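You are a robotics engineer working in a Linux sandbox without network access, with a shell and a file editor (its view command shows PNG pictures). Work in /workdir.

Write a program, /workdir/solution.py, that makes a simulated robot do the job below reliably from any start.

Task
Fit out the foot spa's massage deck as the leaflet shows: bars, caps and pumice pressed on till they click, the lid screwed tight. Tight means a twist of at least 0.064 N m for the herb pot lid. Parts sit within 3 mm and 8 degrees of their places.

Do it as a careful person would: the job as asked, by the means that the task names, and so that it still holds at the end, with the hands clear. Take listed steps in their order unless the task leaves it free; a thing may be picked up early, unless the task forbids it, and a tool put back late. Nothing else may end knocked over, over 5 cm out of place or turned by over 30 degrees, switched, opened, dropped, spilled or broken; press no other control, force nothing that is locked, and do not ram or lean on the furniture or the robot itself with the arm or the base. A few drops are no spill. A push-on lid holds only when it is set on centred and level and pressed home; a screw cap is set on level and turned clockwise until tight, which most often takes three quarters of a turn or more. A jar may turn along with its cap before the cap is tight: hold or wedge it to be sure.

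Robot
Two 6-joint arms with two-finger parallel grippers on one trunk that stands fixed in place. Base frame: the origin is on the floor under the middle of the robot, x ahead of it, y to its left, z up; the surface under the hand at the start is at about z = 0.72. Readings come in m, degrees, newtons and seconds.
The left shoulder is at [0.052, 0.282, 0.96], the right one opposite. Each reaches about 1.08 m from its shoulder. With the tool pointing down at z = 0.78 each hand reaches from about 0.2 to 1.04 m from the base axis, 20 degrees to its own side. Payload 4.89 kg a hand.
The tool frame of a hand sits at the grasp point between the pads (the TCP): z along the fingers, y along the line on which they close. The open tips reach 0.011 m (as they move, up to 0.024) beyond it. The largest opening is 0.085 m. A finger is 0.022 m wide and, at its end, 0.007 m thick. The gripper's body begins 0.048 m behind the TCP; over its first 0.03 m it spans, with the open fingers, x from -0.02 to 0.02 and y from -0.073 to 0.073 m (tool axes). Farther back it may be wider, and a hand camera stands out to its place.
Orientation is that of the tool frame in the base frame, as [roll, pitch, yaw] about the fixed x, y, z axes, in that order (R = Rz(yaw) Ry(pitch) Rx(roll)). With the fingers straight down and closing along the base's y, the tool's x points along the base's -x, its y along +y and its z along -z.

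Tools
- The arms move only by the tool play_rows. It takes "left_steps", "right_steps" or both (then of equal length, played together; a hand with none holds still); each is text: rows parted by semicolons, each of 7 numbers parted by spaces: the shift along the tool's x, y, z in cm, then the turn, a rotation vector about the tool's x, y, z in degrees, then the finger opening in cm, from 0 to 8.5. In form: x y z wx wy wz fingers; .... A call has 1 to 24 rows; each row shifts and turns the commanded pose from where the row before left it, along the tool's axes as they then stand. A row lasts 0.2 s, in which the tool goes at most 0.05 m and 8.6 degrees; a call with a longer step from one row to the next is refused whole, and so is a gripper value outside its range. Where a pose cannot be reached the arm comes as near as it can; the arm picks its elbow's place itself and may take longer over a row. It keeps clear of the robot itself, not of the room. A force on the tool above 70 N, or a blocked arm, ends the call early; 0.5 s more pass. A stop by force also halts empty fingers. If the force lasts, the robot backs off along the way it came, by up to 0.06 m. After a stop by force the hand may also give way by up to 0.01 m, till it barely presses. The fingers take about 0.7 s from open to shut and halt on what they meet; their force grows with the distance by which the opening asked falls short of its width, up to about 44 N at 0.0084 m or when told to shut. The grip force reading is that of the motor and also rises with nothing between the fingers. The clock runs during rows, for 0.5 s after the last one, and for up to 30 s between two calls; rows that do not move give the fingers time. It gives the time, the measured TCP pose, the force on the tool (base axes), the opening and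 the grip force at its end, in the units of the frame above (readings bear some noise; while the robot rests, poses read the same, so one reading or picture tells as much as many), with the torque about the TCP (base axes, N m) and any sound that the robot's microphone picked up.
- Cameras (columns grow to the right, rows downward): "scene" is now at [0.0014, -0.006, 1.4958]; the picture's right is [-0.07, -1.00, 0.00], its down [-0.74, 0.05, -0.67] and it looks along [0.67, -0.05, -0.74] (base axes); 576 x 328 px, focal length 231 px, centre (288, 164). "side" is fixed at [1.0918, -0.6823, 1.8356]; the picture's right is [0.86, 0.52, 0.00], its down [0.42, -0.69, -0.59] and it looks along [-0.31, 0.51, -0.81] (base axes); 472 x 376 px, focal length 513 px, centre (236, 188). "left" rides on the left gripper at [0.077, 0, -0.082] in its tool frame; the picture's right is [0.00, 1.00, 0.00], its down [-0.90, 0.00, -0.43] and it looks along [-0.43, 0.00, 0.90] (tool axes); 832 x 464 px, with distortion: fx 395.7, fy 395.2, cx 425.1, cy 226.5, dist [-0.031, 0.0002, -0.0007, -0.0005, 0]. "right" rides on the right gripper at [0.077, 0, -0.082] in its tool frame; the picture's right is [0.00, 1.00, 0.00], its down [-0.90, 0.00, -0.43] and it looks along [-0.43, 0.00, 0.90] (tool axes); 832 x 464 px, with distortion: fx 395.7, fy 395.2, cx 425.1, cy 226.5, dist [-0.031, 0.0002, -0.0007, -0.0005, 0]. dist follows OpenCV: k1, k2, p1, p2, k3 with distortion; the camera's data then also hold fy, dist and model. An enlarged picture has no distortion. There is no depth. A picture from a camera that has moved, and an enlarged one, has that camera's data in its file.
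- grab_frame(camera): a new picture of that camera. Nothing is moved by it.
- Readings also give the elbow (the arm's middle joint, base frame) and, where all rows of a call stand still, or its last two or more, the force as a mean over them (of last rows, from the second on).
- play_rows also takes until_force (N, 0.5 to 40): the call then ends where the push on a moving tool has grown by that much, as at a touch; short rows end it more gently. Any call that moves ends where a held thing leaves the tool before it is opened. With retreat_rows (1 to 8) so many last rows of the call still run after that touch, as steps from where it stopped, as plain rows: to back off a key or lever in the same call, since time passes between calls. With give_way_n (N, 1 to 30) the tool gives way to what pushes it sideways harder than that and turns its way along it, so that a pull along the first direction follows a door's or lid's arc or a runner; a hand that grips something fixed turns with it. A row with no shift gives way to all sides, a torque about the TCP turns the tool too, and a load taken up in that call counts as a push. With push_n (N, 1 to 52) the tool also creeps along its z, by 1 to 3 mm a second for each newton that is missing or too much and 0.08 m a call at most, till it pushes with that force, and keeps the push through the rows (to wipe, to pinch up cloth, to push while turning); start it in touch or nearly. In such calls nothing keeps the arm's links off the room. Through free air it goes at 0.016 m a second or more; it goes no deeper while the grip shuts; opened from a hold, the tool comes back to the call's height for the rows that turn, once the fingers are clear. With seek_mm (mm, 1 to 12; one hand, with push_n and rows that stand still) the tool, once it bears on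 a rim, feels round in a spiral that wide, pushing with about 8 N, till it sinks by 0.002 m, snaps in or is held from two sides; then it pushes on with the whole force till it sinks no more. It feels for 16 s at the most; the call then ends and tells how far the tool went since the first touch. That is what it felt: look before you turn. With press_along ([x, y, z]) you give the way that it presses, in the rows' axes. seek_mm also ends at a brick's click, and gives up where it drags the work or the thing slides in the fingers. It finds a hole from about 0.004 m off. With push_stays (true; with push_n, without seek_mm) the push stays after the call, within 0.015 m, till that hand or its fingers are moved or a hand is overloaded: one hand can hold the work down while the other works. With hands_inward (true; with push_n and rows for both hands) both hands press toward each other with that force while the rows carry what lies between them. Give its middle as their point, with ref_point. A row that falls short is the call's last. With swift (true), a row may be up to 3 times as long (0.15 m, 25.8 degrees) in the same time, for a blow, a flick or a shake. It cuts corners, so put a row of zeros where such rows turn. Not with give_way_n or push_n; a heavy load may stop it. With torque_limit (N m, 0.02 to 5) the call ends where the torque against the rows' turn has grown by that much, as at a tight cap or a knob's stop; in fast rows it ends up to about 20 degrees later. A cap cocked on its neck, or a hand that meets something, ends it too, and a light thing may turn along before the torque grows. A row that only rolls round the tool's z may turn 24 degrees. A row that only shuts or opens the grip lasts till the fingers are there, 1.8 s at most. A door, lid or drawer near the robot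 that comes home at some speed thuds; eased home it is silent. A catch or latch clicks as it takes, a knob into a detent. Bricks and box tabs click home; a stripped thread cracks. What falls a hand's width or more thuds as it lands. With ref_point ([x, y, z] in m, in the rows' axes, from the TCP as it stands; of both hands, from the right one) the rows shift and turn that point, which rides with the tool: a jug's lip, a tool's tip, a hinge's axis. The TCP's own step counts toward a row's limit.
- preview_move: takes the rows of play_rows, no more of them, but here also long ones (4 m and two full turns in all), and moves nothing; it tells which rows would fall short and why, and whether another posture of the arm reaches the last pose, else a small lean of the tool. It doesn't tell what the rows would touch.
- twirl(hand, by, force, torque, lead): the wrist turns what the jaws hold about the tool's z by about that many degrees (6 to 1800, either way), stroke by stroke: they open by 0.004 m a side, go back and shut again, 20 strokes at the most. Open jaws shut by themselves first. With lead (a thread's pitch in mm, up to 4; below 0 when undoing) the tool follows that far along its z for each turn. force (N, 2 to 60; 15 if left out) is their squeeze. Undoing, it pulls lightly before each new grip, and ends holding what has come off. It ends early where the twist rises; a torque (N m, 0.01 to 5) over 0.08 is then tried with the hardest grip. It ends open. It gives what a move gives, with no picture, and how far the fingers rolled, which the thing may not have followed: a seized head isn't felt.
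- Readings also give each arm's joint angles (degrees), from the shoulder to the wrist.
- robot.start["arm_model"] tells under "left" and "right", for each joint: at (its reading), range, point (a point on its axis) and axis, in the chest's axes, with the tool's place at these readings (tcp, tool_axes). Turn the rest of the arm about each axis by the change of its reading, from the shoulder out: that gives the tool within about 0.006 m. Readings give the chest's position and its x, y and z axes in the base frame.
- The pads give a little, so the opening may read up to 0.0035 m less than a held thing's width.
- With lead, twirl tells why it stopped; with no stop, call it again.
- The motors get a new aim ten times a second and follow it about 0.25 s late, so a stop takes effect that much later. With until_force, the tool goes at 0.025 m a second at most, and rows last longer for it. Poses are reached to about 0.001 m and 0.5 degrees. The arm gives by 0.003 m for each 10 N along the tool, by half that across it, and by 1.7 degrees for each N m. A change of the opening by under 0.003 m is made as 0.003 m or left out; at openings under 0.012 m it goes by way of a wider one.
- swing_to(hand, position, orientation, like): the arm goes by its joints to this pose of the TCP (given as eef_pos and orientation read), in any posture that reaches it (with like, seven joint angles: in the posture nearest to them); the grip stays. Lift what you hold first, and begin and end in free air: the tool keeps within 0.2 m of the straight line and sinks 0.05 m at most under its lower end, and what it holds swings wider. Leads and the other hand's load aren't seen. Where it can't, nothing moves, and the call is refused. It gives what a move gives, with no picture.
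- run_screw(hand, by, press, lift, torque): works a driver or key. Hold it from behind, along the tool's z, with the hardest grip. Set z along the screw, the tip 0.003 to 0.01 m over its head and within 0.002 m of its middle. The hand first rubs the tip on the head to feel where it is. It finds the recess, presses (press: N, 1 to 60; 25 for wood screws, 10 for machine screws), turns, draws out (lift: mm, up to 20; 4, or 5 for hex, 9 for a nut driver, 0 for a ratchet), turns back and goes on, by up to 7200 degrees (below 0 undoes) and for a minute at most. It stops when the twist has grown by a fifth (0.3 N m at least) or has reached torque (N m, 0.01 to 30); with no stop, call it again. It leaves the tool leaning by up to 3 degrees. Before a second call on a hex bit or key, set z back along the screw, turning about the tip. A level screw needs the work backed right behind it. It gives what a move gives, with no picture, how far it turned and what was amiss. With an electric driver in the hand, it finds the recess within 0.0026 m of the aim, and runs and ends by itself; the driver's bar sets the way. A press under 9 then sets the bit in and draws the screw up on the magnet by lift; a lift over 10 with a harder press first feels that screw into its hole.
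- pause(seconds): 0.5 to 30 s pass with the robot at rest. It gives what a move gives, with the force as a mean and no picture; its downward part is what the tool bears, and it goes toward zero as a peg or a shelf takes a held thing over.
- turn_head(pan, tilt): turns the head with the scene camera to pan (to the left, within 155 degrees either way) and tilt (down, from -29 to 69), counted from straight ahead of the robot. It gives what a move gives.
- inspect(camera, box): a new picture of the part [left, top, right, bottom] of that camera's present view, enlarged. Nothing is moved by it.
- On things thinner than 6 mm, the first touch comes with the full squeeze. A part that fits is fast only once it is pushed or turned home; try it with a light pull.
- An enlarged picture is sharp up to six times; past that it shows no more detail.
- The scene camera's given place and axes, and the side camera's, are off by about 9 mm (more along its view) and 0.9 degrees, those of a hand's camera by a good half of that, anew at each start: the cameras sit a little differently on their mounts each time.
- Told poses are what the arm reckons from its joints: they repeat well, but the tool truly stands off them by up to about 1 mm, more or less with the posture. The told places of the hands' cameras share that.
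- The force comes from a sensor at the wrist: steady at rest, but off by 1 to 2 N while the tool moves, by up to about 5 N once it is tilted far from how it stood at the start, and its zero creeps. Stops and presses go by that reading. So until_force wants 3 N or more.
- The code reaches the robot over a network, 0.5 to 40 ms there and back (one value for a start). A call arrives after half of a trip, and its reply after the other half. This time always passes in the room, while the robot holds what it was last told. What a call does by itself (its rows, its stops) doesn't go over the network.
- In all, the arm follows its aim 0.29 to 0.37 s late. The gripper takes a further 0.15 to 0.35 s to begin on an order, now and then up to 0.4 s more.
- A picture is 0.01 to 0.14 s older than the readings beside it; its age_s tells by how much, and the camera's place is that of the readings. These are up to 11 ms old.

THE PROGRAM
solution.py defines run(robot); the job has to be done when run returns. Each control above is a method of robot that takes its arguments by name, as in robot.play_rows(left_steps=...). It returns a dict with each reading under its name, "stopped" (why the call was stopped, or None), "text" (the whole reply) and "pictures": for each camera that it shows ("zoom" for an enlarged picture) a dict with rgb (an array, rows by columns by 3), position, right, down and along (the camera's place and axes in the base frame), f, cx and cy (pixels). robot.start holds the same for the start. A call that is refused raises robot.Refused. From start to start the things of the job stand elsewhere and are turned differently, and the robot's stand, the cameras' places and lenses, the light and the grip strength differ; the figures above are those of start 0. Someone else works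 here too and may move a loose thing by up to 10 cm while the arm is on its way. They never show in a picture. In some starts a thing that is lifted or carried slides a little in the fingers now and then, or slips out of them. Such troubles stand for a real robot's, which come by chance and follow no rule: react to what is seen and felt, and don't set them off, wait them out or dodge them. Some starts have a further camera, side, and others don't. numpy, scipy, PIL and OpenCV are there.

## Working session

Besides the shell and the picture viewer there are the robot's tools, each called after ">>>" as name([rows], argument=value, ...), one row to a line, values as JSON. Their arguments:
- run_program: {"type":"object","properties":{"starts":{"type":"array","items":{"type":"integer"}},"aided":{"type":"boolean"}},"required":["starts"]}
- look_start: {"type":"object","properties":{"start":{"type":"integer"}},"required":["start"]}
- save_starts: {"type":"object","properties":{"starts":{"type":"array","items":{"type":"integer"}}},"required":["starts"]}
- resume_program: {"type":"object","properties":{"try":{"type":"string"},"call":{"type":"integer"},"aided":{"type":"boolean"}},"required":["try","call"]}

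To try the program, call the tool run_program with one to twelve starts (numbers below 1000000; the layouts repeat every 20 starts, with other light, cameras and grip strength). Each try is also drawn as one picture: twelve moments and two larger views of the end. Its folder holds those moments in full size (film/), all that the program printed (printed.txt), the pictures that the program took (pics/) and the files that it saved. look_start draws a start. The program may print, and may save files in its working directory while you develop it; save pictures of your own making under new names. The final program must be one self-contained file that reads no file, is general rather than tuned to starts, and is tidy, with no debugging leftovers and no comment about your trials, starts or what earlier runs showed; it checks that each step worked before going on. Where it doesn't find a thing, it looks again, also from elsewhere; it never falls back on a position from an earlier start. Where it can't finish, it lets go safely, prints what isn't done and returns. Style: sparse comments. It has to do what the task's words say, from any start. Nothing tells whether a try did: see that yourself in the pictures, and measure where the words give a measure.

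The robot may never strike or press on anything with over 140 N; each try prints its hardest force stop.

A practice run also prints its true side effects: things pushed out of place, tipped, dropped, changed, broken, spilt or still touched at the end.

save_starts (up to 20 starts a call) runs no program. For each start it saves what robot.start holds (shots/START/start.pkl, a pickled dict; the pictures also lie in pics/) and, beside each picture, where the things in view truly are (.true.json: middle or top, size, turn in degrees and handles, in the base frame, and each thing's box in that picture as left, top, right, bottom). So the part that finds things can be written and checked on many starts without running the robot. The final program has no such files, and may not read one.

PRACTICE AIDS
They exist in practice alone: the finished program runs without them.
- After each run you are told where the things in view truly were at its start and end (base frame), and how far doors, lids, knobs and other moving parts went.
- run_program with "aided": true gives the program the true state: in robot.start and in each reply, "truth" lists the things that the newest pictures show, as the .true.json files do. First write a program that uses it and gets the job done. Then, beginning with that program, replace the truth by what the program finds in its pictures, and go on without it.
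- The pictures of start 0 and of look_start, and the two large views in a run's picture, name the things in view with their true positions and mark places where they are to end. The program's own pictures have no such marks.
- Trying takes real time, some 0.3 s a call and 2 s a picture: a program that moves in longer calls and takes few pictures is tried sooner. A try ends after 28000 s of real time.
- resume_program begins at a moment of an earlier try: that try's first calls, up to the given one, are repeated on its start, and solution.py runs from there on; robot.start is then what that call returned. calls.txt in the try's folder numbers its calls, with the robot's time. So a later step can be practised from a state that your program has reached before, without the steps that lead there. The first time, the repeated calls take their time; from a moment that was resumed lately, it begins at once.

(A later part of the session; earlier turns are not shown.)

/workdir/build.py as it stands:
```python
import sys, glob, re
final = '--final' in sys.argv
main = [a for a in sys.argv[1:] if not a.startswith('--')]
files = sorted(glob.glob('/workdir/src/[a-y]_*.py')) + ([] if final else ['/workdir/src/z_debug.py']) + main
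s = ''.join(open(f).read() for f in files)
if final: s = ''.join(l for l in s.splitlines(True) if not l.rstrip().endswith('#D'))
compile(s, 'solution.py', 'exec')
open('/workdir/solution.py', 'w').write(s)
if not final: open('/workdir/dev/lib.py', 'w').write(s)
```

```bash
cd /workdir && sed -n 222,275p src/f_job.py; cat src/d_arm.py
```

```text
    def takers(self, kind, seats):
        return [arm for arm in self.arms
                if any(k is kind and self.seating_score(arm, k, seat, grips_on(k, True)[0]) >= 0 for k, seat in seats)]

    def shift_one(self, parts, seats):
        """Moves a part that is hemmed in, or out of reach for the arm that has to seat it, to a better place."""
        options = [(self.stance(arm, part.kind, part.pose, grip, but=part)[0], arm, part, grip)
                   for part in parts for arm in self.arms for grip in grips_on(part.kind, False)]
        for score, arm, part, grip in sorted(options, key=lambda option: option[3][0] - option[0]):
            takers = self.takers(part.kind, seats) if score > 0 else []
            spot = self.free_spot(arm, part, grip, takers)[1] if takers else None
            if spot is not None:
                log('== shift', arm.side, part.kind.name, '%.1f' % score, fmt(part.pose), fmt(grip[1]), '->', fmt(spot))  #D
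                self.pick(arm, part, grip)
                return self.put_down(arm, spot @ grip[1])
        self.nudge(self.chance.choice(parts))

    # ------------------------------------------------------------ taking a part

    def pick(self, arm, part, grip):
        kind, scene = part.kind, self.scene
        self.use(arm)
        _, arm.asked, turn = self.stance(arm, kind, part.pose, grip, but=part)
        before = part.pose
        lookout = raised(part.pose @ pose(yaw=turn) @ grip[1], 0.065) @ pose((0.005 if kind is BAR else 0.025, 0, 0))
        self.travel(arm, arm.drawn_in(lookout, 0.003))
        above = self.glance(arm)
        if part not in scene.loose or apart(before, part.pose) > 0.012:
            scene.elusive.append(before)
            raise Setback(f'the {kind.name} is not where it was')
        score, arm.asked, turn = self.stance(arm, kind, part.pose, grip, but=part)
        log('look', fmt(part.pose), '%.1f' % score, turn, arm.asked)  #D
        part.failures += 1
        if score < 0:
            raise Setback(f'there is no room to take the {kind.name}')
        T = upright(part.pose @ pose(yaw=turn))
        H = T @ grip[1]
        arm.go(raised(H, 0.05))
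        if not arm.play(arm.line(H, 4 * MM, False) + [H], until_force=6):
            raise Setback(f'a finger met something at the {kind.name}')
        view = arm.look()
        fit = fit_part(view, kind, T, scene.things(part), 6, 3, 6)
        middle = apply(T, (0, 0, kind.height / 2))
        slants = [(middle - v.cam[:3, 3])[:2] / (v.cam[2, 3] - middle[2]) for v in (above, view)]
        error = (fit.pose - T)[:2, 3] @ (slants[1] - slants[0]) / np.sum((slants[1] - slants[0]) ** 2)
        log('  around', fs(fit), 'vs above', fmt(inv(T) @ fit.pose), 'z error %.1f' % (error / MM))  #D
        if fit.match < 0.5 or apart(fit.pose, T) > 0.008:
            raise Setback(f'the {kind.name} is not between the fingers')
        if abs(error) > 0.0045:
            part.pose = pose((*(-error * slants[0]), error)) @ part.pose
            raise Setback(f'the {kind.name} stands at another height')
        held = inv(grip[1])
        held[:3, 3] = apply(inv(view.hand), fit.pose[:3, 3]) * [1, 0, 1]


# ---------------------------------------------------------------- the arms

WIDE = 0.085
GIVE = 0.0005   # m by which the aim lies beyond the hand for each newton of push


class Setback(Exception):
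    pass


class Arm:
    def __init__(self, robot, side):
        self.robot, self.side, self.reading = robot, side, robot.start
        self.aim, self.asked, self.load = self.hand(), WIDE, None
        self.mount, self.gains, self.level, self.clicked = np.eye(4), None, None, False
        model = robot.start['arm_model'][side]
        points, axis = np.array(model['point'], float), np.array(model['axis'][1], float)
        flat = points - np.outer(points @ axis, axis)
        self.base = points[0] + robot.start['chest position']
        self.offset = (points[5] - points[0]) @ axis
        self.span = np.linalg.norm(flat[3] - flat[1]) + np.linalg.norm(flat[4] - flat[3])
        self.wrist = np.linalg.norm(np.cross(points[6] - points[5], model['axis'][6]))
        self.tool = abs((points[5] - model['tcp']) @ model['axis'][6])
        self.rest = pose(self.base + [0.38, np.sign(self.base[1]) * 0.12, 0.08])

    def read(self, name):
        return self.reading[f'{self.side}_{name}']

    def hand(self):
        roll, pitch, yaw = self.read('orientation')
        return pose(self.read('eef_pos'), yaw, pitch, roll) @ FLIP

    def holds(self):
        return self.read('width') > self.asked + 1.3 * MM

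    def wrist_joints(self, T):
        """The two crossings of the wrist's axes and the forearm's end, with the hand at T; None if it can't stand so."""
        p = T[:3, 3] + self.tool * T[:3, 2] - self.base
        radius = np.hypot(*p[:2])
        bearing = np.arctan2(p[1], p[0]) - np.arcsin(self.offset / max(radius, 0.3))
        across = np.array([-np.sin(bearing), np.cos(bearing), 0])
        ahead = np.cross(across, T[:3, 2])
        size = np.linalg.norm(ahead)
        if radius < 0.3 or size < 0.45 or abs(yaw_of(T) - np.degrees(bearing)) > 160 or abs(yaw_of(T)) > 150:
            return None
        return self.base + np.cumsum([p, -self.wrist * ahead / size, -self.offset * across], axis=0)

    def spare_reach(self, T):
        """How much farther the arm could stretch with the hand at T; below zero if it can't get there."""
        joints = self.wrist_joints(T)
        return -1.0 if joints is None else self.span - np.linalg.norm(joints[2] - self.base)

    def bulk(self, T):
        """Points on the hand's body, its camera and the wrist."""
        return np.concatenate([apply(T, HAND_BODY), *(joint + WRIST_JOINT for joint in self.wrist_joints(T))])

    def drawn_in(self, T, spare=0.02):
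        """T, moved toward the arm's base as far as needed to be in easy reach."""
        way = (self.base - T[:3, 3]) * [1, 1, 0]
        way *= 0.01 / np.linalg.norm(way)
        for _ in range(40):
            if not -1 < self.spare_reach(T) < spare:
                break
            T = pose(way) @ T
        return T

    def play(self, path, **options):
        """Takes the hand through the poses of path, one a row. False if it was stopped on the way."""
        for first in range(0, len(path), 24):
            poses = [self.aim] + path[first:first + 24]
            rows = [[*untwist(FLIP @ inv(a) @ b @ FLIP) / spread(10, 1), self.asked * 100] for a, b in zip(poses, poses[1:])]
            text = '; '.join(' '.join(f'{v:.4f}' for v in row) for row in rows)
            self.reading = self.robot.play_rows(**{f'{self.side}_steps': text}, **options)
            self.aim = poses[-1]
            extra(self.reading)  #D
            self.clicked |= any(line.startswith('heard') and ('snap' in line or 'click' in line)
                                for line in self.reading['text'].splitlines())
            if self.reading['stopped']:
                self.aim = self.hand()
                return False
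        return True

    def line(self, T, stride, eased):
        a, b = (np.r_[P[:3, 3], Rotation.from_matrix(P[:3, :3]).as_euler('xyz', True)[::-1]] for P in (self.aim, T))
        n = max(np.linalg.norm(b[:3] - a[:3]) / stride, np.abs(b[3:] - a[3:]).sum() / 8)
        n = int(np.ceil(1.5 * n if eased else n)) + eased
        t = np.linspace(0, 1, max(n, 1) + 1)[1:]
        return [pose(v[:3], *v[3:]) for v in a + np.outer(t * t * (3 - 2 * t) if eased else t, b - a)]

    def go(self, T, settle=2, stride=0.045):
        """Goes to T through free air. At rest there, the reading tells how far the aim has drifted."""
        for _ in range(2):
            if not self.play(self.line(T, stride, True) + [T] * settle):
                raise Setback(f'the {self.side} arm was stopped on its way')
            drift = untwist(inv(T) @ self.hand()) * (settle >= 2)
            if np.abs(drift / spread(2, 1.2)).max() < 1:
                self.aim = T @ twist(drift / 2)
                return
            log('off aim', fmt(twist(drift)))  #D
            self.aim = self.hand()

    def feel(self, T, force, stride=2 * MM):
        """Goes slowly toward T; False if it met something."""
        return self.play(self.line(T, stride, False), until_force=force)

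    def push(self, force, rows, **options):
        """Presses down with this force and eases off again; gives the height that the hand came to."""
        self.play([self.aim] * rows, push_n=force, **options)
        T, give = self.hand(), GIVE * max(self.read('force')[2] - 1, 0)
        self.aim = raised(T, -give)
        self.play(self.line(T, 4 * MM, False) + [T])
        return T[2, 3]

    def grip(self, opening, wait=1):
        self.asked = float(np.clip(opening, 0, WIDE))
        self.play([self.aim] * (1 + wait))

    def look(self):
        picture = self.robot.inspect(camera=self.side, box=[0, 0, 832, 464])['pictures']['zoom']
        if self.gains is None:
            self.gains = white_balance(picture['rgb'])
        view = View(picture, self.gains, self.mount)
        view.gripper.append((gripper_shape(self.read('width')), view.hand))
        if self.load:
            view.gripper.append((self.load.kind.shape, view.hand @ self.load.pose))
        keep(self, view, picture)  #D
        return view
```

```bash
cd /workdir && cat src/e_scene.py src/b_models.py src/z_debug.py
```

```text
# ---------------------------------------------------------------- what stands where

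class Part:
    """A loose or held part. It is sure if it is known to stand upright."""

    def __init__(self, kind, T, sure=True):
        self.kind, self.pose, self.sure = kind, T, sure
        self.view, self.failures = None, 0   # the picture taken as it was gripped; grips that failed where it lies

    def middle(self):
        return (self.pose @ self.kind.middle)[:3, 3]

    def on_edge(self):
        return self.kind is BAR and tilt_of(self.pose) > 60

    def foot(self, hand):
        """Height of the lowest point of a part that is held, with the hand at the given pose."""
        return apply(hand @ self.pose, self.kind.points)[:, 2].min()


class Scene:
    def __init__(self):
        self.deck, self.mat = None, None   # the mat's frame is the deck's as it first stood
        self.loose, self.fitted, self.vacated = [], [], []
        self.upset = set()                 # kinds of which a part may have tumbled
        self.dismissed = []                # places where a closer look showed no part
        self.elusive = []                  # places where a part didn't show clearly as it was to be taken

    @property
    def level(self):
        return self.deck[2, 3]

    def set_level(self, level):
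        """Each arm reckons heights a little differently."""
        if self.deck is not None:
            for part in self.loose:
                part.pose = raised(part.pose, level - self.level)
            self.mat = raised(self.mat, level - self.level)
            self.deck = raised(self.deck, level - self.level)

    def holds(self, seat):
        return any(seat is taken for _, taken in self.fitted)

    def open_seats(self):
        """The empty seats of the first step that isn't done."""
        steps = ([(kind, seat) for kind, seat in step if not self.holds(seat)] for step in STEPS)
        return next((seats for seats in steps if seats), [])

    def missing(self, kind):
        """How many parts of a kind are neither fitted nor known to lie about."""
        wanted = sum(other is kind and not self.holds(seat) for step in STEPS for other, seat in step)
        return wanted - sum(part.kind is kind for part in self.loose)

    def things(self, but=None):
        return ([(DECK, self.deck)] + [(kind.shape, self.deck @ seat) for kind, seat in self.fitted]
                + [(part.kind.shape, part.pose) for part in self.loose if part is not but])

    def top(self):
        return max(apply(T, piece.points)[:, 2].max() for shape, T in self.things() for piece in shape)

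    def before_leaflet(self, points):
        """How far the points keep from the space behind the mat in which the leaflet leans."""
        x, y, z = apply(inv(self.mat), points).T
        return np.maximum(0.15 + 0.57 * z - x, np.abs(y) - 0.32).min()

    def within_mat(self, points):
        """How far the points keep from the mat's edges."""
        x, y, _ = apply(inv(self.mat), points).T
        return np.minimum(0.18 - np.abs(x + 0.04), 0.34 - np.abs(y)).min()

    def room(self, points, but=None, enough=0.012):
        """The least gap between the points and the things about them."""
        gap = min(enough, self.before_leaflet(points) + 0.01)
        for shape, T in self.things(but):
            local = apply(inv(T), points)
            for piece in shape:
                near = local[((local > piece.low - enough) & (local < piece.high + enough)).all(1)]
                if len(near):
                    gap = min(gap, (near @ piece.planes[:, :3].T + piece.planes[:, 3]).max(1).min())
        return gap

    def misfit(self, part, T):
        """How far the part at T would float over, or sink into, what is under it."""
        lowest, room = apply(T, part.kind.points)[:, 2].min() - self.level, self.room(apply(T, part.kind.skin), part, 0.02)
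        may_be_off_mat = self.within_mat((T @ part.kind.middle)[None, :3, 3]) < 0.04
        return min(abs(min(lowest + step, room)) for step in (0, 0.008 * may_be_off_mat))

    def shows_seated(self, view, kind, seat):
        T = self.deck @ seat
        fit = fit_part(view, kind, T, [thing for thing in self.things() if not np.allclose(thing[1], T)], 1, 1, 3)
        if kind is BAR:
            # A bar has much the same outline as its rail, but hides the rail's dark slots.
            line = view.sample(view.project(apply(T, np.linspace((-0.055, 0, 0.002), (0.055, 0, 0.002), 60)))[None]).max(-1)
            return fit.match > 0.4 and line.min() > 0.7 * np.median(line)
        return fit.match > 0.55 and apart(fit.pose, T) < 0.003

    def notice(self, view):
        """Brings the loose parts up to date with a picture and adds those that are new."""
        for part in [part for part in self.loose if part.sure]:
            others = self.things(part)
            if view.depth(part.pose[:3, 3]) < 0.55 and outline(view, part.kind.shape, part.pose, others)[3] > 0.75:
                part.pose = fit_loose(view, part.kind, part.pose, others, self.level)
                if part.pose is None:
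                    self.loose.remove(part)
        for kind in KINDS:
            rise = kind.height * (1 if kind is BAR else 0.6)
            for guess in sightings(view, kind, self.level + rise, self.things()):
                if self.before_leaflet(guess[None, :3, 3] - [0, 0, rise]) > -0.03:
                    T = fit_loose(view, kind, raised(guess, -rise), self.things(), self.level)
                    if T is not None and self.room(apply(T, [[0, 0, kind.height / 2]])) > 0.003:
                        self.loose.append(Part(kind, T, kind not in self.upset))
        for kind in KINDS:
            if kind in self.upset and self.missing(kind) > 0:
                self.suspect(view, kind)

    def suspect(self, view, kind):
        """Notes, for a closer look, where a part that has tumbled seems to lie: on the table or on top of something."""
        part, grey, things = Part(kind, None, False), kind.colour == 'grey', self.things()
        taken = self.dismissed + [T for shape, T in things if shape is kind.shape]

        def fresh(places):
            return [T for T in places if self.before_leaflet(T[None, :3, 3]) > -0.02 and all(apart(T, other) > 0.015 for other in taken)]

        def likely(fit):
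            if grey:
                return borne_out(kind, fit, 0.7) and fit.seen > 0.55 and self.misfit(part, fit.pose) < 0.012
            return fit.match > (0.4 if self.within_mat(fit.pose[None, :3, 3]) > 0 else 0.6)

        places = fresh(T for rise in (0.01, 0.045) for T in sightings(view, kind, self.level + rise, things, True)
                       if self.within_mat(T[None, :3, 3]) > (0 if grey else -0.2))
        fits = [fit_askew([view], kind, T, things, lambda T: self.misfit(part, T) * grey) for T in places[:6]]
        if kind is BAR:
            fits += [Fit([view], kind.shape, T, spread([4, 4, 10], [0.01, 3, 3]), things)
                     for T in fresh(bars_by_holes(view, self.level + 0.035))]
        view.notes += ['askew %s %s h%.2f %s %.1f' % (kind.name, fs(fit), fit.holes, fmt(fit.pose), self.misfit(part, fit.pose) / MM) for fit in fits]  #D
        best = max(filter(likely, fits), key=lambda fit: fit.match + fit.holes, default=None)
        if best:
            part.pose = best.pose
            self.loose.append(part)


# ---------------------------------------------------------------- the kit

class Kind:
    """A sort of part, in mm. Its frame lies at the middle of its foot, and the fingers close along its y."""

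    def __init__(self, name, shape, size, tips, entry, squeeze=5.0, shift=0.0, rough=0.5, short=0.0, clicks=False, mark=None):
        self.name, self.shape, self.colour = name, shape, shape[0].colour
        self.length, self.width, self.height = (v * MM for v in size)
        self.round, self.long = size[0] == size[1], size[0] > 2 * size[1]
        self.tips = tips * MM        # height of the fingertips over the foot
        self.shift = shift * MM      # of the grip from the middle, along x
        self.entry = entry * MM      # way down from first meeting the seat to home
        self.short = short * MM      # last of that way, which it doesn't go by being lowered
        self.squeeze, self.rough, self.clicks = squeeze * MM, rough * MM, clicks
        self.mark = mark             # height of the end that tells which way up it is, and the radius of its bore (0: nubs)
        self.middle = pose((0, 0, self.height / 2))
        self.points = np.concatenate([piece.points for piece in shape])
        layers = np.concatenate([self.points * [k, 1, 1] for k in np.linspace(1, 0, 9)])
        self.skin = layers[np.unique((layers / 0.005).round(), axis=0, return_index=True)[1]]


def roller(colour, profiles):
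    axle = along_x([(3.2, -38.5), (3.2, 38.5)])
    return [Piece(colour, along_x(p) + [0, 0, 12.7]) for p in profiles] + [Piece('steel', axle + [0, 0, 12.7], False)]


RIB = [(10.3, -4.43), (12.3, -1.48), (13.05, 0), (12.3, 1.48), (10.3, 4.43)]
RIBBED = Kind('ribbed roller', roller('teal', [[(r, x + 8.86 * i) for r, x in RIB] for i in range(-3, 4)]),
              (62, 26, 26), tips=6, entry=20.5)
STUDDED = Kind('studded roller', roller('orange', [[(10.1, -31), (11.1, -30), (12.6, -26), (12.6, 26), (11.1, 30), (10.1, 31)]]),
               (62, 26, 26), tips=6, entry=20.5, rough=1.6)
BAR = Kind('keeper bar', [Piece('grey', brick(0, 0, 144, 16, 9.9, 10))]
           + [Piece('hole', lathe([(3.5, 9.95), (3.5, 10.05)], x, 0, 24)) for x in (-62, 62)]
           + [Piece('side', brick(0, 0, 144, 16, 0, 9.9), False)],
           (144, 16, 10), tips=2.5, entry=8, shift=-23, squeeze=8, short=1.2, clicks=True)
BAR_ON_EDGE = [Piece('grey', brick(0, 7.95, 144, 0.1, 0, 10)), Piece('side', brick(0, -0.05, 144, 15.9, 0, 10), False)]
DISC = Kind('heel disc', [Piece('purple', lathe([(24, 0), (24, 11.8), (23.4, 12.5)]))],
            (48, 48, 13), tips=3, entry=22, mark=(12.5, 0))
CAP = Kind('disc cap', [Piece('yellow', lathe([(9, 0), (9, 8), (8.4, 11.8), (4, 13.5), (0.5, 14)], n=32))],
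           (18, 18, 14), tips=2.5, entry=8.6, short=2.2, clicks=True, mark=(0, 3.7))
PAD = Kind('toe pad', [Piece('pink', brick(0, 0, 40, 34, -0.2, 16.3, 1.5, True))],
           (40, 34, 17), tips=7.5, entry=5, squeeze=6, mark=(16.3, 0))
BASKET = Kind('herb basket', [Piece('green', lathe([(18.7, 0), (19.5, 0.9), (19.5, 29.5)]))],
              (39, 39, 30), tips=20.5, entry=18, squeeze=3, mark=(29.5, 17))
BLOCK = Kind('herb block', [Piece('brown', lathe([(13.3, 0), (14, 0.8), (14, 22.3), (12.7, 23.6)]))],
             (28, 28, 24), tips=18, entry=20, squeeze=3, short=2.8)
LID = Kind('lid', [Piece('blue', lathe([(28, 0), (28, 30.3), (27, 32.2)])), Piece('blue', lathe([(4.8, 32), (4.8, 40.5)], n=16))],
           (56, 56, 32), tips=18, entry=26, squeeze=6, short=4.5, mark=(0, 24.5))
PUMICE = Kind('pumice', [Piece('grey', lathe([(19, 0), (19, 9), (18.5, 13.7), (14, 18.7), (1, 21.3)]))],
              (38, 38, 22), tips=2.5, entry=8.5, short=1.5, clicks=True, mark=(0, 4.8))
ROLLERS = (STUDDED, RIBBED)
KINDS = [STUDDED, RIBBED, BAR, DISC, CAP, PAD, BASKET, BLOCK, LID, PUMICE]


def deck_shape():
    """The deck's frame lies on the mat under the middle rail, with y toward the heel spindles."""
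    white = []
    for x in (-80, 0, 80):
        white.append(brick(x, 0, 16, 144, 14, 27.7, 1))
        white += [brick(x, y, 16, size, 26.7, 38.6, 1) for y, size in ((-61, 22), (-23, 38), (23, 38), (61, 22))]
        white += [lathe([(3.3, 38.6), (3.3, 44.5), (2.3, 46.5)], x, y, 16) for y in (-62, 62)]
    for k in (-1, 1):
        white.append(lathe([(5.55, 14), (5.55, 26.6), (5, 27.1)], 46 * k, 108, 24))
        white.append(lathe([(3.6, 27.1), (3.6, 33.7), (2.6, 35.7)], 46 * k, 108, 16))
        white += [brick(66 * k + j * 19.3, -107, 2.8, 47.4, 14, 18.8, 0.5) for j in (-1, 1)]
        white += [brick(66 * k, -107 + j * 22.3, 41.4, 2.8, 14, 18.8, 0.5) for j in (-1, 1)]
    white.append(lathe([(23.8, 14), (23.8, 31.2), (23.1, 31.9)], 0, -141))
    return [Piece('deck', brick(0, -15, 190, 320, 1.4, 14, 4.3, True))] + [Piece('white', p) for p in white]


DECK = deck_shape()
PLATE = pose((0, -0.015, 0))


def leaflet_steps():
    """The leaflet's steps in their order, each a list of (kind, pose on the deck)."""
    def seat(kind, x, y, z, yaw=0):
        return kind, pose(np.array([x, y, z]) * MM, yaw)

    return [[seat(RIBBED if y else STUDDED, x, y, 18.2) for x in (40, -40) for y in (0, -46, 46)],
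            [seat(BAR, x, 0, 38.6, 90) for x in (80, 0, -80)],
            [seat(DISC, x, 108, 14) for x in (46, -46)],
            [seat(CAP, x, 108, 27.1) for x in (46, -46)],
            [seat(PAD, x, -107, 14, 90) for x in (66, -66)],
            [seat(BASKET, 0, -141, 14)],
            [seat(BLOCK, 0, -141, 24)],
            [seat(LID, 0, -141, 22)],
            [seat(PUMICE, 0, -141, 54.2)]]


STEPS = leaflet_steps()


def tip_depth(opening):
    """How far the fingertips reach beyond the TCP; they swing on an arc."""
    return np.sqrt(0.057 ** 2 - (min(opening, 0.085) / 2 - 0.0065) ** 2) - 0.0332


def finger_boxes(opening):
    """Half depth in x and ranges of y and z, in mm, of the links of one finger and of the hand's body."""
    w, tip = opening / 2 / MM, -tip_depth(opening) / MM
    return [(11, w, w + 6.5, tip, tip + 37), (7.5, w + 6.5, w + 13.5, tip + 7, tip + 45),
            (15, w + 1, w + 19, tip + 36, 60), (20, 0, min(w + 42, 75), 48, 80), (9, w + 15, min(w + 40, 75), tip + 42, 60)]


def gripper_shape(opening):
    pieces = []
    w, tip = opening / 2 / MM, -tip_depth(opening) / MM
    pad = [(k * (6 + 5 * np.sin(a)), tip + 5 - 5 * np.cos(a)) for k in (-1, 1) for a in np.radians(range(0, 91, 15))]
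    pad += [(-11, tip + 37), (11, tip + 37)]
    for k in (-1, 1):
        pieces.append(Piece('black', [(x, k * y, z) for x, z in pad for y in (w, w + 1.5)]))
        pieces.append(Piece('black', [(x, k * y, z) for x, z in pad for y in (w + 1.5, w + 6.5)], False))
        pieces += [Piece('black', brick(0, k * (y0 + y1) / 2, 2 * x, y1 - y0, z0, z1), False)
                   for x, y0, y1, z0, z1 in finger_boxes(opening)[1:]]
    return pieces


def finger_points(opening):
    """Points on the lower and outer faces of the fingers and the palm."""
    return MM * np.array([(a, k * b, c) for x, y0, y1, z0, _ in finger_boxes(opening) for k in (-1, 1)
                          for a in np.linspace(-x, x, 5) for b in (y0, y1) for c in (z0, z0 + 7, z0 + 16)])


CAMERA_BODY = np.array([(x, y, z) for x, z in ((-62, 70), (-77, 78), (-92, 88), (-100, 108)) for y in (-25, -8, 8, 25)]) * MM
HAND_BODY = np.r_[CAMERA_BODY, lathe([(40, 72), (55, 88), (55, 104), (48, 125), (48, 150), (48, 175), (48, 200)], n=20) * MM]
WRIST_JOINT = lathe([(0, -55), (25, -50), (42, -35), (55, 0)], n=10) * MM


import pickle, time, os, re
np.set_printoptions(precision=4, suppress=True, linewidth=220)
LOG = open('log.txt', 'w') if 'solution' in __name__ or __name__ != 'lib' else None
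KEPT, STATE = [], {'calls': 0, 'clock': 0}
KNOWN = {'stopped', 'text', 'clock', 'pictures', 'chest position', 'chest axes', 'head pan, tilt', 'truth'}
_init = View.__init__
def _new(self, *a):
    _init(self, *a); self.marks = []; self.notes = []
View.__init__ = _new
def log(*a):
    print('[%4.0f c%d #%d]' % (STATE['clock'], STATE['calls'] + len(KEPT), len(KEPT) - 1), *a, flush=True, file=LOG)
def extra(r):
    STATE['clock'] = r.get('clock', STATE['clock']); STATE['calls'] += 1
    more = [l for l in r['text'].split('\n') if not l.startswith(('left_', 'right_', 'left j', 'right j', 'clock', 'chest', 'head pan', 'truth'))]
    more = [l.replace('the force on the tool changed by as much as was asked; the commanded pose now lies on the row\'s line, as far along as the tool got', 'touch') for l in more]
    if more: log('   ~', ' | '.join(more)[:400])
def flush():
    for k in KEPT:
        v = k.pop('view', None)
        if v is not None:
            k['marks'] = [(v.project(P).astype(np.float16), g) for P, g in v.marks]; k['notes'] = v.notes
def keep(arm, view, picture):
    for k in KEPT[:-8]:
        v = k.pop('view', None)
        if v is not None:
            k['marks'] = [(v.project(P).astype(np.float16), g) for P, g in v.marks]; k['notes'] = v.notes
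    KEPT.append(dict(view=view, side=arm.side, gains=arm.gains, mount=arm.mount, width=arm.read('width'), hand=arm.hand(),
                     pic={k: v for k, v in picture.items() if k != 'rgb'}, clock=STATE['clock'], ctx=pickle.dumps(STATE.get('ctx', lambda: None)())))
def dump():
    flush(); pickle.dump(KEPT, open('kept.pkl', 'wb'))
def fmt(T):
    return '(%.1f %.1f %.1f | %.1f %.1f %.1f)' % (*(T[:3, 3] / MM), *Rotation.from_matrix(T[:3, :3]).as_euler('xyz', True))
def fs(fit):
    return 'm%.2f s%.2f r%.2f' % (fit.match, fit.seen, getattr(fit, 'rms', 9))
def forces(arm):
    return 'F%s T%s w%.1f g%.0f' % (np.round(arm.read('force'), 1), np.round(arm.read('torque'), 3), arm.read('width') / MM, arm.read('gripper_force'))
_plain_run = run
def run(robot):
    try: _plain_run(robot)
    finally: dump()
```

```bash
cd /workdir && cat src/c_vision.py
```

```text
# ---------------------------------------------------------------- fitting shapes to pictures

def outline(view, shape, T, others=(), step=5.0):
    """Visible rim points of a shape (in its frame), their outward normals and colours, and the share in sight."""
    points, normals, owners = [np.zeros((0, 3))], [np.zeros((0, 2))], []
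    for k, piece in enumerate(shape):
        world = apply(T, piece.points)
        if not piece.traced or view.depth(world).min() < 0.03:
            continue
        uv = view.project(world)
        a = cv2.convexHull(np.float32(uv), returnPoints=False)[:, 0]
        b = np.roll(a, -1)
        edge = uv[b] - uv[a]
        length = np.linalg.norm(edge, axis=1) + 1e-9
        ends = np.cumsum(length)
        at = np.arange(0.3 * step, ends[-1], step)
        i = np.searchsorted(ends, at)
        t = 1 - (ends[i] - at) / length[i]
        za, zb = view.depth(world[a[i]]), view.depth(world[b[i]])
        t = (t * za / (t * za + (1 - t) * zb))[:, None]
        points.append(piece.points[a[i]] * (1 - t) + piece.points[b[i]] * t)
        normals.append(edge[i, ::-1] * [1, -1] / length[i, None])
        owners += [k] * len(i)
    points, normals, owners = np.concatenate(points), np.concatenate(normals), np.array(owners, int)
    world = apply(T, points)
    uv, depth = view.project(world), view.depth(world)
    colours = np.array([piece.colour for piece in shape])[owners]
    both = np.concatenate([uv + 2 * normals, uv - 2 * normals])
    keep = np.ones(len(uv), bool)
    for k, piece in enumerate(shape):
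        out, within = np.split(view.hit_depth(both, piece, T), 2)
        same = colours == piece.colour
        hidden = (np.minimum(out, within) < depth - 1.5 * MM) & ~same & (colours != 'hole')
        keep &= ~(hidden | (np.isfinite(out) & same)) | (owners == k)
    total = max(keep.sum(), 1)
    keep &= view.inside(uv)
    for pieces, where in (*others, *view.gripper):
        for piece in pieces if where is not T else ():
            out, within = np.split(view.hit_depth(both, piece, where), 2)
            keep &= ~((within < depth) | (out < depth - 12 * MM) | (np.isfinite(out) & (colours == piece.colour)))
    return points[keep], normals[keep], colours[keep], keep.sum() / total


def find_edges(view, world, normals, colours, reach):
    """For each rim point, the offset in pixels along its normal to the rim in the picture, and its strength."""
    n = int(np.ceil(reach))
    offsets = np.arange(-n - 4, n + 5)
    line = view.project(world)[:, None] + offsets[None, :, None] * normals[:, None]
    aside = normals[:, None, ::-1] * [1, -1]
    profile = sum(view.sample(line + k * aside) for k in (-1.5, 0, 1.5)) / 3
    inner = (profile[:, 1:-7] + profile[:, 2:-6]) / 2
    outer = (profile[:, 6:-2] + profile[:, 7:-1]) / 2
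    score = np.zeros(inner.shape[:2])
    for colour in set(colours):
        score[colours == colour] = contrast(inner[colours == colour], outer[colours == colour], colour)
    score *= view.inside(line[:, 4:-4], 2)
    slope = np.linalg.norm(profile[:, 2:] - profile[:, :-2], axis=2)
    left, mid, right = slope[:, 2:-4], slope[:, 3:-3], slope[:, 4:-2]
    peak = (mid >= left) & (mid >= right)
    best = np.argmax(score * (0.6 + 0.4 * peak) * (1 - 0.3 * (offsets[4:-4] / n) ** 2), axis=1)
    rows = np.arange(len(best))
    bend = np.minimum((left + right - 2 * mid)[rows, best], -1e-3)
    fine = np.clip(0.5 * (left - right)[rows, best] / bend, -1, 1)
    return best - n + fine, score[rows, best]


def rim_equations(view, rim, T, reach, frame):
    """Gaps (m) between a rim and the picture's edges, their rates per twist in frame, and their weights."""
    points, normals, colours, _ = rim
    world = apply(T, points)
    q = apply(inv(view.cam), world)
    scale = view.f / q[:, 2]
    offset, strength = find_edges(view, world, normals, colours, np.clip(reach * np.median(scale), 2.5, 70))
    g = np.c_[normals, -(normals * q[:, :2]).sum(1) / q[:, 2]] @ view.cam[:3, :3].T @ frame[:3, :3]
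    return offset / scale, np.c_[g, np.cross(apply(inv(frame), world), g)], strength * (strength > 0.25)


def robust_solve(gaps, rates, weights, soft, sigma, pull):
    """Least squares that discounts gaps well over soft, with a prior of the given spread around pull."""
    x = np.zeros(len(sigma))
    for width in (4, 2, 1, 1, 1):
        w = weights / (1 + ((gaps - rates @ x) / (soft * width)) ** 2) / max(soft * 2, 0.3 * MM) ** 2
        x = np.linalg.solve((rates.T * w) @ rates + np.diag(sigma ** -2), (rates.T * w) @ gaps + pull * sigma ** -2)
    return x


class Fit:
    """A shape fitted to pictures: its pose, the share of its rim in sight and the share of that which matches."""

    def __init__(self, views, shape, start, sigma, others=(), reach=4 * MM, rough=0.5 * MM):
        def equations(reach):
            blocks = [rim_equations(view, rim, T, reach, T) for view, rim in zip(views, rims) if len(rim[0])]
            return [np.concatenate(column) for column in zip(*blocks)]

        T = start
        self.pose, self.seen, self.match, self.closeness, self.holes, self.count = T, 0.0, 0.0, 0.0, 0.0, 0
        pixel = max(max(view.depth(T[:3, 3]), 0.05) / view.f for view in views)
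        last = max(0.8 * MM, 2.5 * pixel)
        for k, reach in enumerate([reach, *np.geomspace(max(reach, last), last, 5)]):
            if k in (0, 3):
                rims = [outline(view, shape, T, others, np.clip(1.5 * MM / pixel, 3, 6)) for view in views]
            if sum(len(rim[0]) for rim in rims) < 10:
                return
            T = T @ twist(robust_solve(*equations(reach), reach / 5, sigma, untwist(inv(T) @ start)))
        gaps, _, weights = equations(last + rough)
        closeness = (weights > 0) * ramp(np.abs(gaps), rough + 0.7 * pixel, 0)
        good = closeness > 0
        holes = np.concatenate([rim[2] for rim in rims]) == 'hole'
        self.pose, self.seen, self.match, self.count = T, np.mean([rim[3] for rim in rims]), good.mean(), good.sum()
        self.closeness, self.holes = closeness.mean(), good[holes].mean() if holes.any() else 0.0
        self.rms = np.median(np.abs(gaps[good])) / MM if good.any() else 9  #D
        self.marks = [(apply(T, rim[0]), g) for rim, g in zip(rims, np.split(good, np.cumsum([len(rim[0]) for rim in rims])))]  #D
        if len(views) == 1: views[0].marks += self.marks  #D


def best_shift(view, shape, T, others, shifts, about=None):
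    """Of the given shifts of a shape, the one that lays its rim (near a point) on the sharpest edges."""
    points, normals, _, _ = outline(view, shape, T, others, 3)
    world = apply(T, points)
    near = np.linalg.norm(world - (T[:3, 3] if about is None else about), axis=1) < 0.11
    if near.sum() < 20:
        return np.zeros(3)
    uv = view.project(world[near] + shifts[:, None])
    inner, outer = (np.log(view.sample(uv + k * normals[near]) + 10) for k in (-1, 1))
    step = np.linalg.norm(outer - inner, axis=-1)
    return shifts[(step / (step + 0.25)).mean(1).argmax()]


def fit_part(view, kind, T, others, xy, turn, reach, z=0.01):
    """Fits a level part, with this much play in mm and degrees."""
    fit = Fit([view], kind.shape, T, spread([xy, xy, z], [0.01, 0.01, 0.01 if kind.round else turn]), others, reach * MM, kind.rough)
    if kind is BAR and fit.count:
        # A bar's end looks much like its top, so the fit may have settled on the lower edge.
        shift = best_shift(view, kind.shape, fit.pose, others, np.outer(np.arange(-4, 4.05, 0.1) * MM, fit.pose[:3, 0]))
        fit = Fit([view], kind.shape, pose(shift) @ fit.pose, spread(0.001, 0.001), others, MM, kind.rough)
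    return fit


def picture_shift(before, after, mask, most=30):
    """How far, in pixels, the masked part of one picture has moved in another, and how alike the two are."""
    def grain(view):
        gx, gy = (cv2.Sobel(np.log(view.rgb + 10), -1, *axis) / 8 for axis in ((1, 0), (0, 1)))
        doubled = np.dstack([(gx * gx - gy * gy).sum(-1), (2 * gx * gy).sum(-1)])
        return np.float32(doubled / ((gx * gx + gy * gy).sum(-1, keepdims=True) + 0.04 ** 2))

    patch = grain(before) * np.float32(mask[..., None])
    field = cv2.copyMakeBorder(grain(after), most, most, most, most, cv2.BORDER_CONSTANT)
    alike = cv2.matchTemplate(field, patch, cv2.TM_CCORR) / max((patch ** 2).sum(), 1)
    row, column = np.unravel_index(alike.argmax(), alike.shape)
    return np.array([column, row]) - most, alike.max()


def calibrate(views, deck):
    """The camera's place on its mount and the deck's pose, from views of the deck and of the open fingers."""
    mount = np.eye(4)
    for reach in np.array([10, 10, 8, 6, 4, 3, 2, 1.5, 1.2]) * MM:
        blocks = []
        for view in views:
            view.cam = view.told @ mount
            for shape, T in ((DECK, deck), view.gripper[0]):
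                rim = outline(view, shape, T, step=6)
                if len(rim[0]):
                    gaps, rates, weights = rim_equations(view, rim, T, reach, view.cam)
                    to_deck = inv(deck) @ view.cam
                    force = rates[:, :3] @ to_deck[:3, :3].T
                    moment = rates[:, 3:] @ to_deck[:3, :3].T + np.cross(to_deck[:3, 3], force)
                    blocks.append((gaps, np.c_[-rates, np.c_[force, moment] * (shape is DECK)], weights))
        gaps, rates, weights = (np.concatenate(column) for column in zip(*blocks))
        x = robust_solve(gaps, rates, weights, reach / 4, np.r_[spread(8, 1.5), spread(20, [0.01, 0.01, 5])],
                         np.r_[-untwist(mount), np.zeros(6)])
        mount, deck = mount @ twist(x[:6]), deck @ twist(x[6:])
    for view in views:
        view.cam = view.told @ mount
    return mount, deck, np.mean((weights > 0) & (np.abs(gaps) < 0.8 * MM))


# ---------------------------------------------------------------- finding things

CELL = 2 * MM


def white_balance(rgb):
    """Gains that make the dark, dull parts of a picture (mat and fingers) grey."""
    _, s, v = hsv(rgb)
    dull = (s < 0.25) & (v > 30) & (v < 0.6 * np.percentile(v, 90))
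    grey = rgb[dull].mean(0) if dull.sum() > 2000 else np.ones(3)
    return grey.mean() / grey


def covered(view, things):
    mask = np.zeros(view.rgb.shape[:2], np.uint8)
    for shape, T in things:
        for piece in shape:
            world = apply(T, piece.points)
            if view.depth(world).min() > 0.012:
                cv2.fillConvexPoly(mask, cv2.convexHull(np.int32(view.project(world).round())), 1)
    return cv2.dilate(mask, np.ones((3, 3), np.uint8))


def footprint(length, width, yaw, is_round):
    """A kernel that averages over a footprint and subtracts a band round it."""
    n = int((np.hypot(length, width) / 2 + 0.014) / CELL)
    x, y = np.mgrid[-n:n + 1, -n:n + 1] * CELL
    c, s = np.cos(np.radians(yaw)), np.sin(np.radians(yaw))
    box = np.maximum(np.abs(c * x + s * y) - length / 2, np.abs(c * y - s * x) - width / 2)
    gap = np.hypot(x, y) - width / 2 if is_round else box
    core, band = gap < -0.001, (gap > 0.004) & (gap < 0.012)
    return np.float32(core / core.sum() - 0.7 * band / band.sum())


def guesses(view, colour, length, width, z, known, most=8):
    """Poses at height z where the picture, seen from above, shows a patch of this colour and size."""
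    corners = view.on_level(view.size * np.array([[0, 0], [0, 1], [1, 0], [1, 1]]), z)[:, :2]
    low, high = np.maximum(corners.min(0), view.cam[:2, 3] - 0.6), np.minimum(corners.max(0), view.cam[:2, 3] + 0.6)
    x, y = np.meshgrid(np.arange(low[0], high[0], CELL), np.arange(low[1], high[1], CELL), indexing='ij')
    uv = np.float32(view.project(np.dstack([x, y, np.full_like(x, z)])))
    rgb = view.sample(uv)
    if colour in COLOURS:
        mask = likeness(rgb, colour)
    else:
        _, s, v = hsv(rgb)
        step = np.log((v + 8) / (cv2.medianBlur(np.uint8(np.clip(v, 0, 255)), 41) + 8.0))
        duller = cv2.medianBlur(np.uint8(s * 255), 41) / 255 - s
        mask = ramp(s, 0.3, 0.2) * np.maximum(ramp(step, 0.15, 0.4), (v > 70) * np.maximum(ramp(-step, 0.06, 0.2), ramp(duller, 0.06, 0.15)))
    blanked = cv2.remap(covered(view, known + view.gripper), uv, None, cv2.INTER_NEAREST)
    mask = np.float32(mask * view.inside(uv, 1) * (1 - blanked))
    if mask.sum() * CELL ** 2 < 0.3 * length * width:
        return []
    yaws = [0] if length == width else np.arange(0, 180, 6 if length > 0.1 else 15)
    scores = np.array([cv2.filter2D(mask, -1, footprint(length, width, a, length == width),
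                                    borderType=cv2.BORDER_CONSTANT) for a in yaws])
    best, found = scores.max(0), []
    while len(found) < most and best.max() > 0.4:
        i = np.unravel_index(best.argmax(), best.shape)
        T = pose((x[i], y[i], z), yaws[scores[(slice(None), *i)].argmax()])
        local = np.abs(np.dstack([x - x[i], y - y[i]]) @ T[:2, :2])
        best[(local[..., 0] < 0.7 * length) & (local[..., 1] < 0.8 * width + 0.004)] = 0
        found.append(T)
    return found


def find_deck(view, level):
    fits = []
    for T in guesses(view, 'deck', 0.32, 0.19, level + 0.014, [], 2):
        for turn in (90, -90):
            start = raised(T, -0.014) @ pose(yaw=turn) @ inv(PLATE)
            plate = Fit([view], DECK[:1], start, spread(25, [1, 1, 8]), reach=25 * MM)
            fits.append(Fit([view], DECK, plate.pose, spread(10, [1, 1, 2]), reach=5 * MM))
    best = max(fits, key=lambda fit: fit.count, default=None)
    return best.pose if best and best.match > 0.45 and best.seen > 0.5 else None


def fit_loose(view, kind, guess, others, level):
    """The pose of a part that stands about at guess, or None if the picture doesn't bear it out."""
    fit = max((fit_part(view, kind, guess @ pose(yaw=a), others, 10, 12, 9) for a in ((0, 45, 90, 135) if kind is PAD else (0,))),
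              key=lambda f: f.match)
    if fit.match < 0.8:
        free = fit_part(view, kind, fit.pose, others, 10, 12, 4, z=12)
        if abs(free.pose[2, 3] - level) < 0.003:
            free = fit_part(view, kind, raised(free.pose, level - free.pose[2, 3]), others, 10, 12, 4)
        if free.match > max(fit.match + 0.1, 0.78) and -0.016 < free.pose[2, 3] - level < 0.055:
            fit = free
    view.notes.append('%s m%.2f s%.2f h%.2f %s' % (kind.name, fit.match, fit.seen, fit.holes, (fit.pose[:3, 3] / MM).round(1)))  #D
    if fit.match < (0.6 if kind is PUMICE else 0.7) or fit.seen < 0.65 or (kind is BAR and fit.holes < 0.5):
        return None
    return upright(fit.pose)


def sightings(view, kind, z, known, tumbled=False):
    """Places where the picture shows something like a part of this kind with its middle at height z."""
    if kind.colour != 'grey':
        known = [(shape, T) for shape, T in known if shape is not DECK and (shape is kind.shape or not tumbled)]
    elif tumbled:
        known = [([piece for piece in shape if piece.colour not in COLOURS], T) for shape, T in known]
    return guesses(view, kind.colour, kind.length, kind.width, z, known)


def bars_by_holes(view, z):
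    """Poses about at height z where two dark spots lie as a bar's holes do, with plain grey round and between them."""
    _, s, v = hsv(view.rgb)
    shade, darkness = np.log(v + 8), np.zeros_like(v)
    for r in (5, 7, 10, 14, 19):
        ring = cv2.circle(np.zeros((2 * r + 1, 2 * r + 1), np.uint8), (r, r), r, 1)
        darkness = np.maximum(darkness, (cv2.erode(shade, ring) - cv2.GaussianBlur(shade, (0, 0), r / 4)) * (cv2.dilate(s, ring) < 0.3))
    spots = cv2.connectedComponentsWithStats(np.uint8(darkness > 0.15))[3][1:]
    eye, found = view.cam[:3, 3], []
    for a, b in combinations(spots, 2):
        ends = view.on_level(np.array([a, b]), z)
        ends = eye + (ends - eye) * 0.124 / np.linalg.norm(ends[1] - ends[0])
        u, w = np.linspace(a, b, 40)[5:-5].round().astype(int).T
        plain = np.ptp(shade[w, u]) < 0.5 and s[w, u].max() < 0.3 and shade[w, u].min() > np.percentile(shade, 25) + 0.15
        if plain and abs(ends[0, 2] - z) < 0.05:
            found.append(pose(ends.mean(0) - [0, 0, BAR.height], np.degrees(np.arctan2(*(ends[1] - ends[0])[1::-1]))))
    return found


def triangulate(views, kind, about, known):
    """The point where the lines of sight to a part meet, with the part's yaw; None unless two pictures show it."""
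    normal, target, yaws = np.eye(3) * 0.003, about * 0.003, []
    for view in views:
        T = min(sightings(view, kind, about[2], known, True), key=lambda T: apart(T, pose(about)), default=None)
        if T is not None and apart(T, pose(about)) < 0.08:
            ray = T[:3, 3] - view.cam[:3, 3]
            across = np.eye(3) - np.outer(ray, ray) / (ray @ ray)
            normal, target, yaws = normal + across, target + across @ T[:3, 3], yaws + [yaw_of(T)]
    return pose(np.linalg.solve(normal, target), yaws[len(yaws) // 2]) if len(yaws) >= min(len(views), 2) else None


def mark_seen(views, kind, T):
    """Above zero if the end with the bore or the nubs shows where T puts it, below zero if that end looks plain."""
    z, bore = np.array(kind.mark) * MM
    radius = kind.width / 2
    x, y = np.mgrid[-radius:radius:0.5 * MM, -radius:radius:0.5 * MM]
    r, face, total = np.hypot(x, y), apply(T, np.dstack([x, y, np.full_like(x, z)])), 0.0
    for view in views:
        eye = apply(inv(T), view.cam[:3, 3]) - [0, 0, z]
        facing = eye[2] / np.linalg.norm(eye) * (1 if z else -1)
        uv = np.float32(view.project(face))
        if facing < 0.15 or cv2.remap(covered(view, view.gripper), uv, None, cv2.INTER_NEAREST)[r < radius].mean() > 0.03:
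            continue
        shade = np.log(view.sample(uv).max(-1) + 8)
        if bore:
            strength = (np.percentile(shade[(r > bore) & (r < radius)], 70) - np.percentile(shade[r < bore], 30)) / 0.3
        else:
            grain = cv2.GaussianBlur(shade, (0, 0), 1.2) - cv2.GaussianBlur(shade, (0, 0), 3)
            strength = np.percentile(np.abs(grain[(r > 0.45 * radius) & (r < 0.85 * radius)]), 85) / 0.016
        total += facing * min(strength - 1, 1)
    return total


def borne_out(kind, fit, least=0.5):
    """Whether a fit shows a part. But for its holes, rails and table edges are much like a bar."""
    if kind is BAR:
        return min(fit.match, fit.seen) > 0.85 if tilt_of(fit.pose) > 60 else min(fit.match, fit.seen, fit.holes) > 0.5
    return fit.match > least


def turned_over(kind, T):
    return T @ kind.middle @ pose(roll=180) @ inv(kind.middle)


def fit_askew(views, kind, guess, others, misfit=lambda T: 0):
    """Fits a part that may lie any way up, with its middle about at guess; misfit tells how far a pose is from resting."""
    def fitted(T, reach):
        shape = BAR_ON_EDGE if kind is BAR and T[2, 1] > 0.7 else kind.shape
        sigma = spread(10, [0.01 if kind in ROLLERS else 2 if kind is BAR else 25, 25, 0.01 if kind.round else 25])
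        return Fit(views, shape, T, sigma, others, reach * MM, kind.rough)

    if kind.long:
        angles = product((-8, 0, 8), (-18, 0, 18), (0, 90) if kind is BAR else (0,))
    elif kind.round:
        angles = [(0, 0, 0), (0, 180, 0), *product(range(0, 360, 45), (35, 90, 145), (0,))]
    else:
        angles = [(yaw, *lie) for yaw in range(0, 180, 30) for lie in ((0, 0), (90, 0), (0, 90))]
    starts = ((0, 10), (-0.007, 4)) if kind is BAR else ((0, 10),)   # a bar is sighted by its top face
    fits = [fitted(guess @ pose((0, 0, z), *turn) @ inv(kind.middle), reach) for turn, (z, reach) in product(angles, starts)]
    poses = [fit.pose for fit in sorted(fits, key=lambda fit: -fit.count)[:6]]
    poses += [T for view in views if kind is BAR for T in bars_by_holes(view, guess[2, 3]) if apart(T, guess) < 0.03]
    best = max((fitted(T, 4) for T in poses), key=lambda fit: (fit.closeness + 0.2 * fit.holes) * (fit.seen > 0.4) - 15 * misfit(fit.pose))
    if kind.long:
        return best
    both = best, fitted(fitted(turned_over(kind, best.pose), 8).pose, 3)
    if kind.mark:  #D
        views[-1].notes.append('marks %s' % [(round(mark_seen(views, kind, f.pose), 2), round(f.match, 2), round(tilt_of(f.pose))) for f in both])  #D
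    return max(both, key=lambda fit: 3 * fit.match + (mark_seen(views, kind, fit.pose) if kind.mark else fit.pose[2, 2]))
```

```bash
cd /workdir && sed -n 275,325p src/f_job.py; cat runs/025_start36/printed.txt; grep -n "" runs/025_start36/calls.txt | sed -n 1,5p; python3 build.py && echo built debug
```

```text
        held[:3, 3] = apply(inv(view.hand), fit.pose[:3, 3]) * [1, 0, 1]
        self.close_on(arm, part, held, grip[2])
        part.view = view

    def close_on(self, arm, part, held, width):
        arm.grip(width - part.kind.squeeze, 2)
        log('  grip', forces(arm), '%.1f' % (width / MM))  #D
        if not arm.holds() or abs(arm.read('width') - width + 0.001) > 0.004:
            raise Setback(f'the grip on the {part.kind.name} failed')
        self.scene.loose.remove(part)
        if part.sure and abs(part.pose[2, 3] - self.scene.level) < 0.002:
            self.scene.vacated.append((part.kind, part.pose))
        part.pose, part.failures, arm.load, arm.clicked, self.balked = held, 0, part, False, None
        log('  load', fmt(part.pose))  #D

    def check_hold(self, arm, view):
        """Compares the held part with the picture taken as it was gripped."""
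        part = arm.load
        if not arm.holds():
            raise Setback(f'the {part.kind.name} slipped out')
        fingers, body = (covered(view, [thing]) for thing in view.gripper)
        shift, alike = picture_shift(part.view, view, cv2.dilate(body, np.ones((3, 3), np.uint8)) > fingers)
        ends = view.project(apply(view.hand @ part.pose, [(x, 0, part.kind.height) for x in (0, MM)]))
        slide = shift[1] / (ends[1, 1] - ends[0, 1]) * MM
        log('  held', shift, '%.2f' % alike, '%.1f' % (slide / MM), forces(arm)[-10:])  #D
        if abs(slide) > 1.2 * MM or alike < 0.25:
            part.pose = raised(part.pose, -0.01)
            raise Setback(f'the {part.kind.name} has slid in the fingers')
        part.pose = pose((slide, 0, 0)) @ part.pose

    def let_go(self, arm, margin=3 * MM):
        arm.load = None
        arm.grip(arm.read('width') + 0.001 + 2 * margin, 2)
        arm.go(raised(arm.aim, 0.05), 0)

    def put_down(self, arm, H):
        """Sets the load on the mat by feel, with the hand about at H."""
        part = arm.load
        self.travel(arm, raised(H, 0.07))
        if arm.feel(raised(H, 0.015), 4, 4 * MM):
            arm.feel(raised(H, -min(0.025, apply(H, HAND_BODY)[:, 2].min() - self.scene.level - MM)), 4, 1.5 * MM)
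        log('  put', fmt(H), 'at %.1f' % ((arm.hand()[2, 3] - H[2, 3]) / MM), forces(arm))  #D
        part.pose = H @ part.pose
        self.let_go(arm, 4 * MM)
        self.scene.loose.append(part)

    # ------------------------------------------------------------ parts that have tumbled

    def handiest(self, T):
        over = pose((*T[:2, 3], self.scene.level + 0.09))
        return max(self.arms, key=lambda arm: min(arm.spare_reach(over), 0.04) + 0.02 * (arm is self.busy))
Setback: the heel disc is not between the fingers.
The deck is fitted out.
1:1 2.5 s play_rows
2:2 4.1 s play_rows
3:3 4.1 s inspect
4:4 8.6 s play_rows
5:5 8.6 s inspect
built debug
```

>>> run_program(starts=[36])

```text
start 36: the program ran to its end; ended at 738 s after 372 calls; force stops 0; side effects: none; picture: runs/026_start36/film.png
truly, at the start (base frame, m): ribbed roller middle [0.815, 0.305, 0.741], turned -90.0 degrees; studded roller middle [0.815, 0.185, 0.741], turned -90.0 degrees; ribbed roller middle [0.815, 0.245, 0.741], turned -90.0 degrees; ribbed roller middle [0.705, 0.245, 0.741], turned -90.0 degrees; studded roller middle [0.705, 0.305, 0.741], turned -90.0 degrees; ribbed roller middle [0.705, 0.185, 0.741], turned -90.0 degrees; heel disc middle [0.585, 0.29, 0.734], turned -83.0 degrees; toe pad middle [0.851, -0.219, 0.736], turned 169.0 degrees; heel disc middle [0.56, 0.213, 0.734], turned 38.0 degrees; toe pad middle [0.863, -0.303, 0.736], turned -80.0 degrees; herb basket middle [0.643, -0.327, 0.743], turned 127.0 degrees; pressed herb block middle [0.706, -0.336, 0.74], turned 83.0 degrees; keeper bar middle [0.605, 0.065, 0.733], turned -89.0 degrees; keeper bar middle [0.552, 0.065, 0.733], turned -89.0 degrees; keeper bar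 middle [0.552, -0.115, 0.733], turned -89.0 degrees; disc cap middle [0.621, -0.08, 0.735], turned -43.0 degrees
truly, at the end (base frame, m): ribbed roller middle [0.786, -0.047, 0.759], turned -90.0 degrees; studded roller middle [0.705, 0.0, 0.759], turned -90.0 degrees; ribbed roller middle [0.785, 0.045, 0.759], turned -91.0 degrees; ribbed roller middle [0.705, -0.047, 0.759], turned -90.0 degrees; studded roller middle [0.784, 0.0, 0.759], turned -90.0 degrees; ribbed roller middle [0.705, 0.045, 0.759], turned -90.0 degrees; heel disc middle [0.791, 0.108, 0.748], turned -83.0 degrees; toe pad middle [0.811, -0.107, 0.75], turned 90.0 degrees; heel disc middle [0.699, 0.108, 0.748], turned 38.0 degrees; toe pad middle [0.679, -0.108, 0.75], turned -90.0 degrees; herb basket middle [0.745, -0.141, 0.757], turned 127.0 degrees; pressed herb block middle [0.745, -0.141, 0.766], turned 83.0 degrees; keeper bar middle [0.825, -0.001, 0.772], turned -90.0 degrees; keeper bar middle [0.665, 0.0, 0.772], turned 90.0 degrees; keeper bar middle [0.745, 0.0, 0.772], turned 90.0 degrees; disc cap middle [0.699, 0.108, 0.763], turned -43.0 degrees
The deck is fitted out.
```

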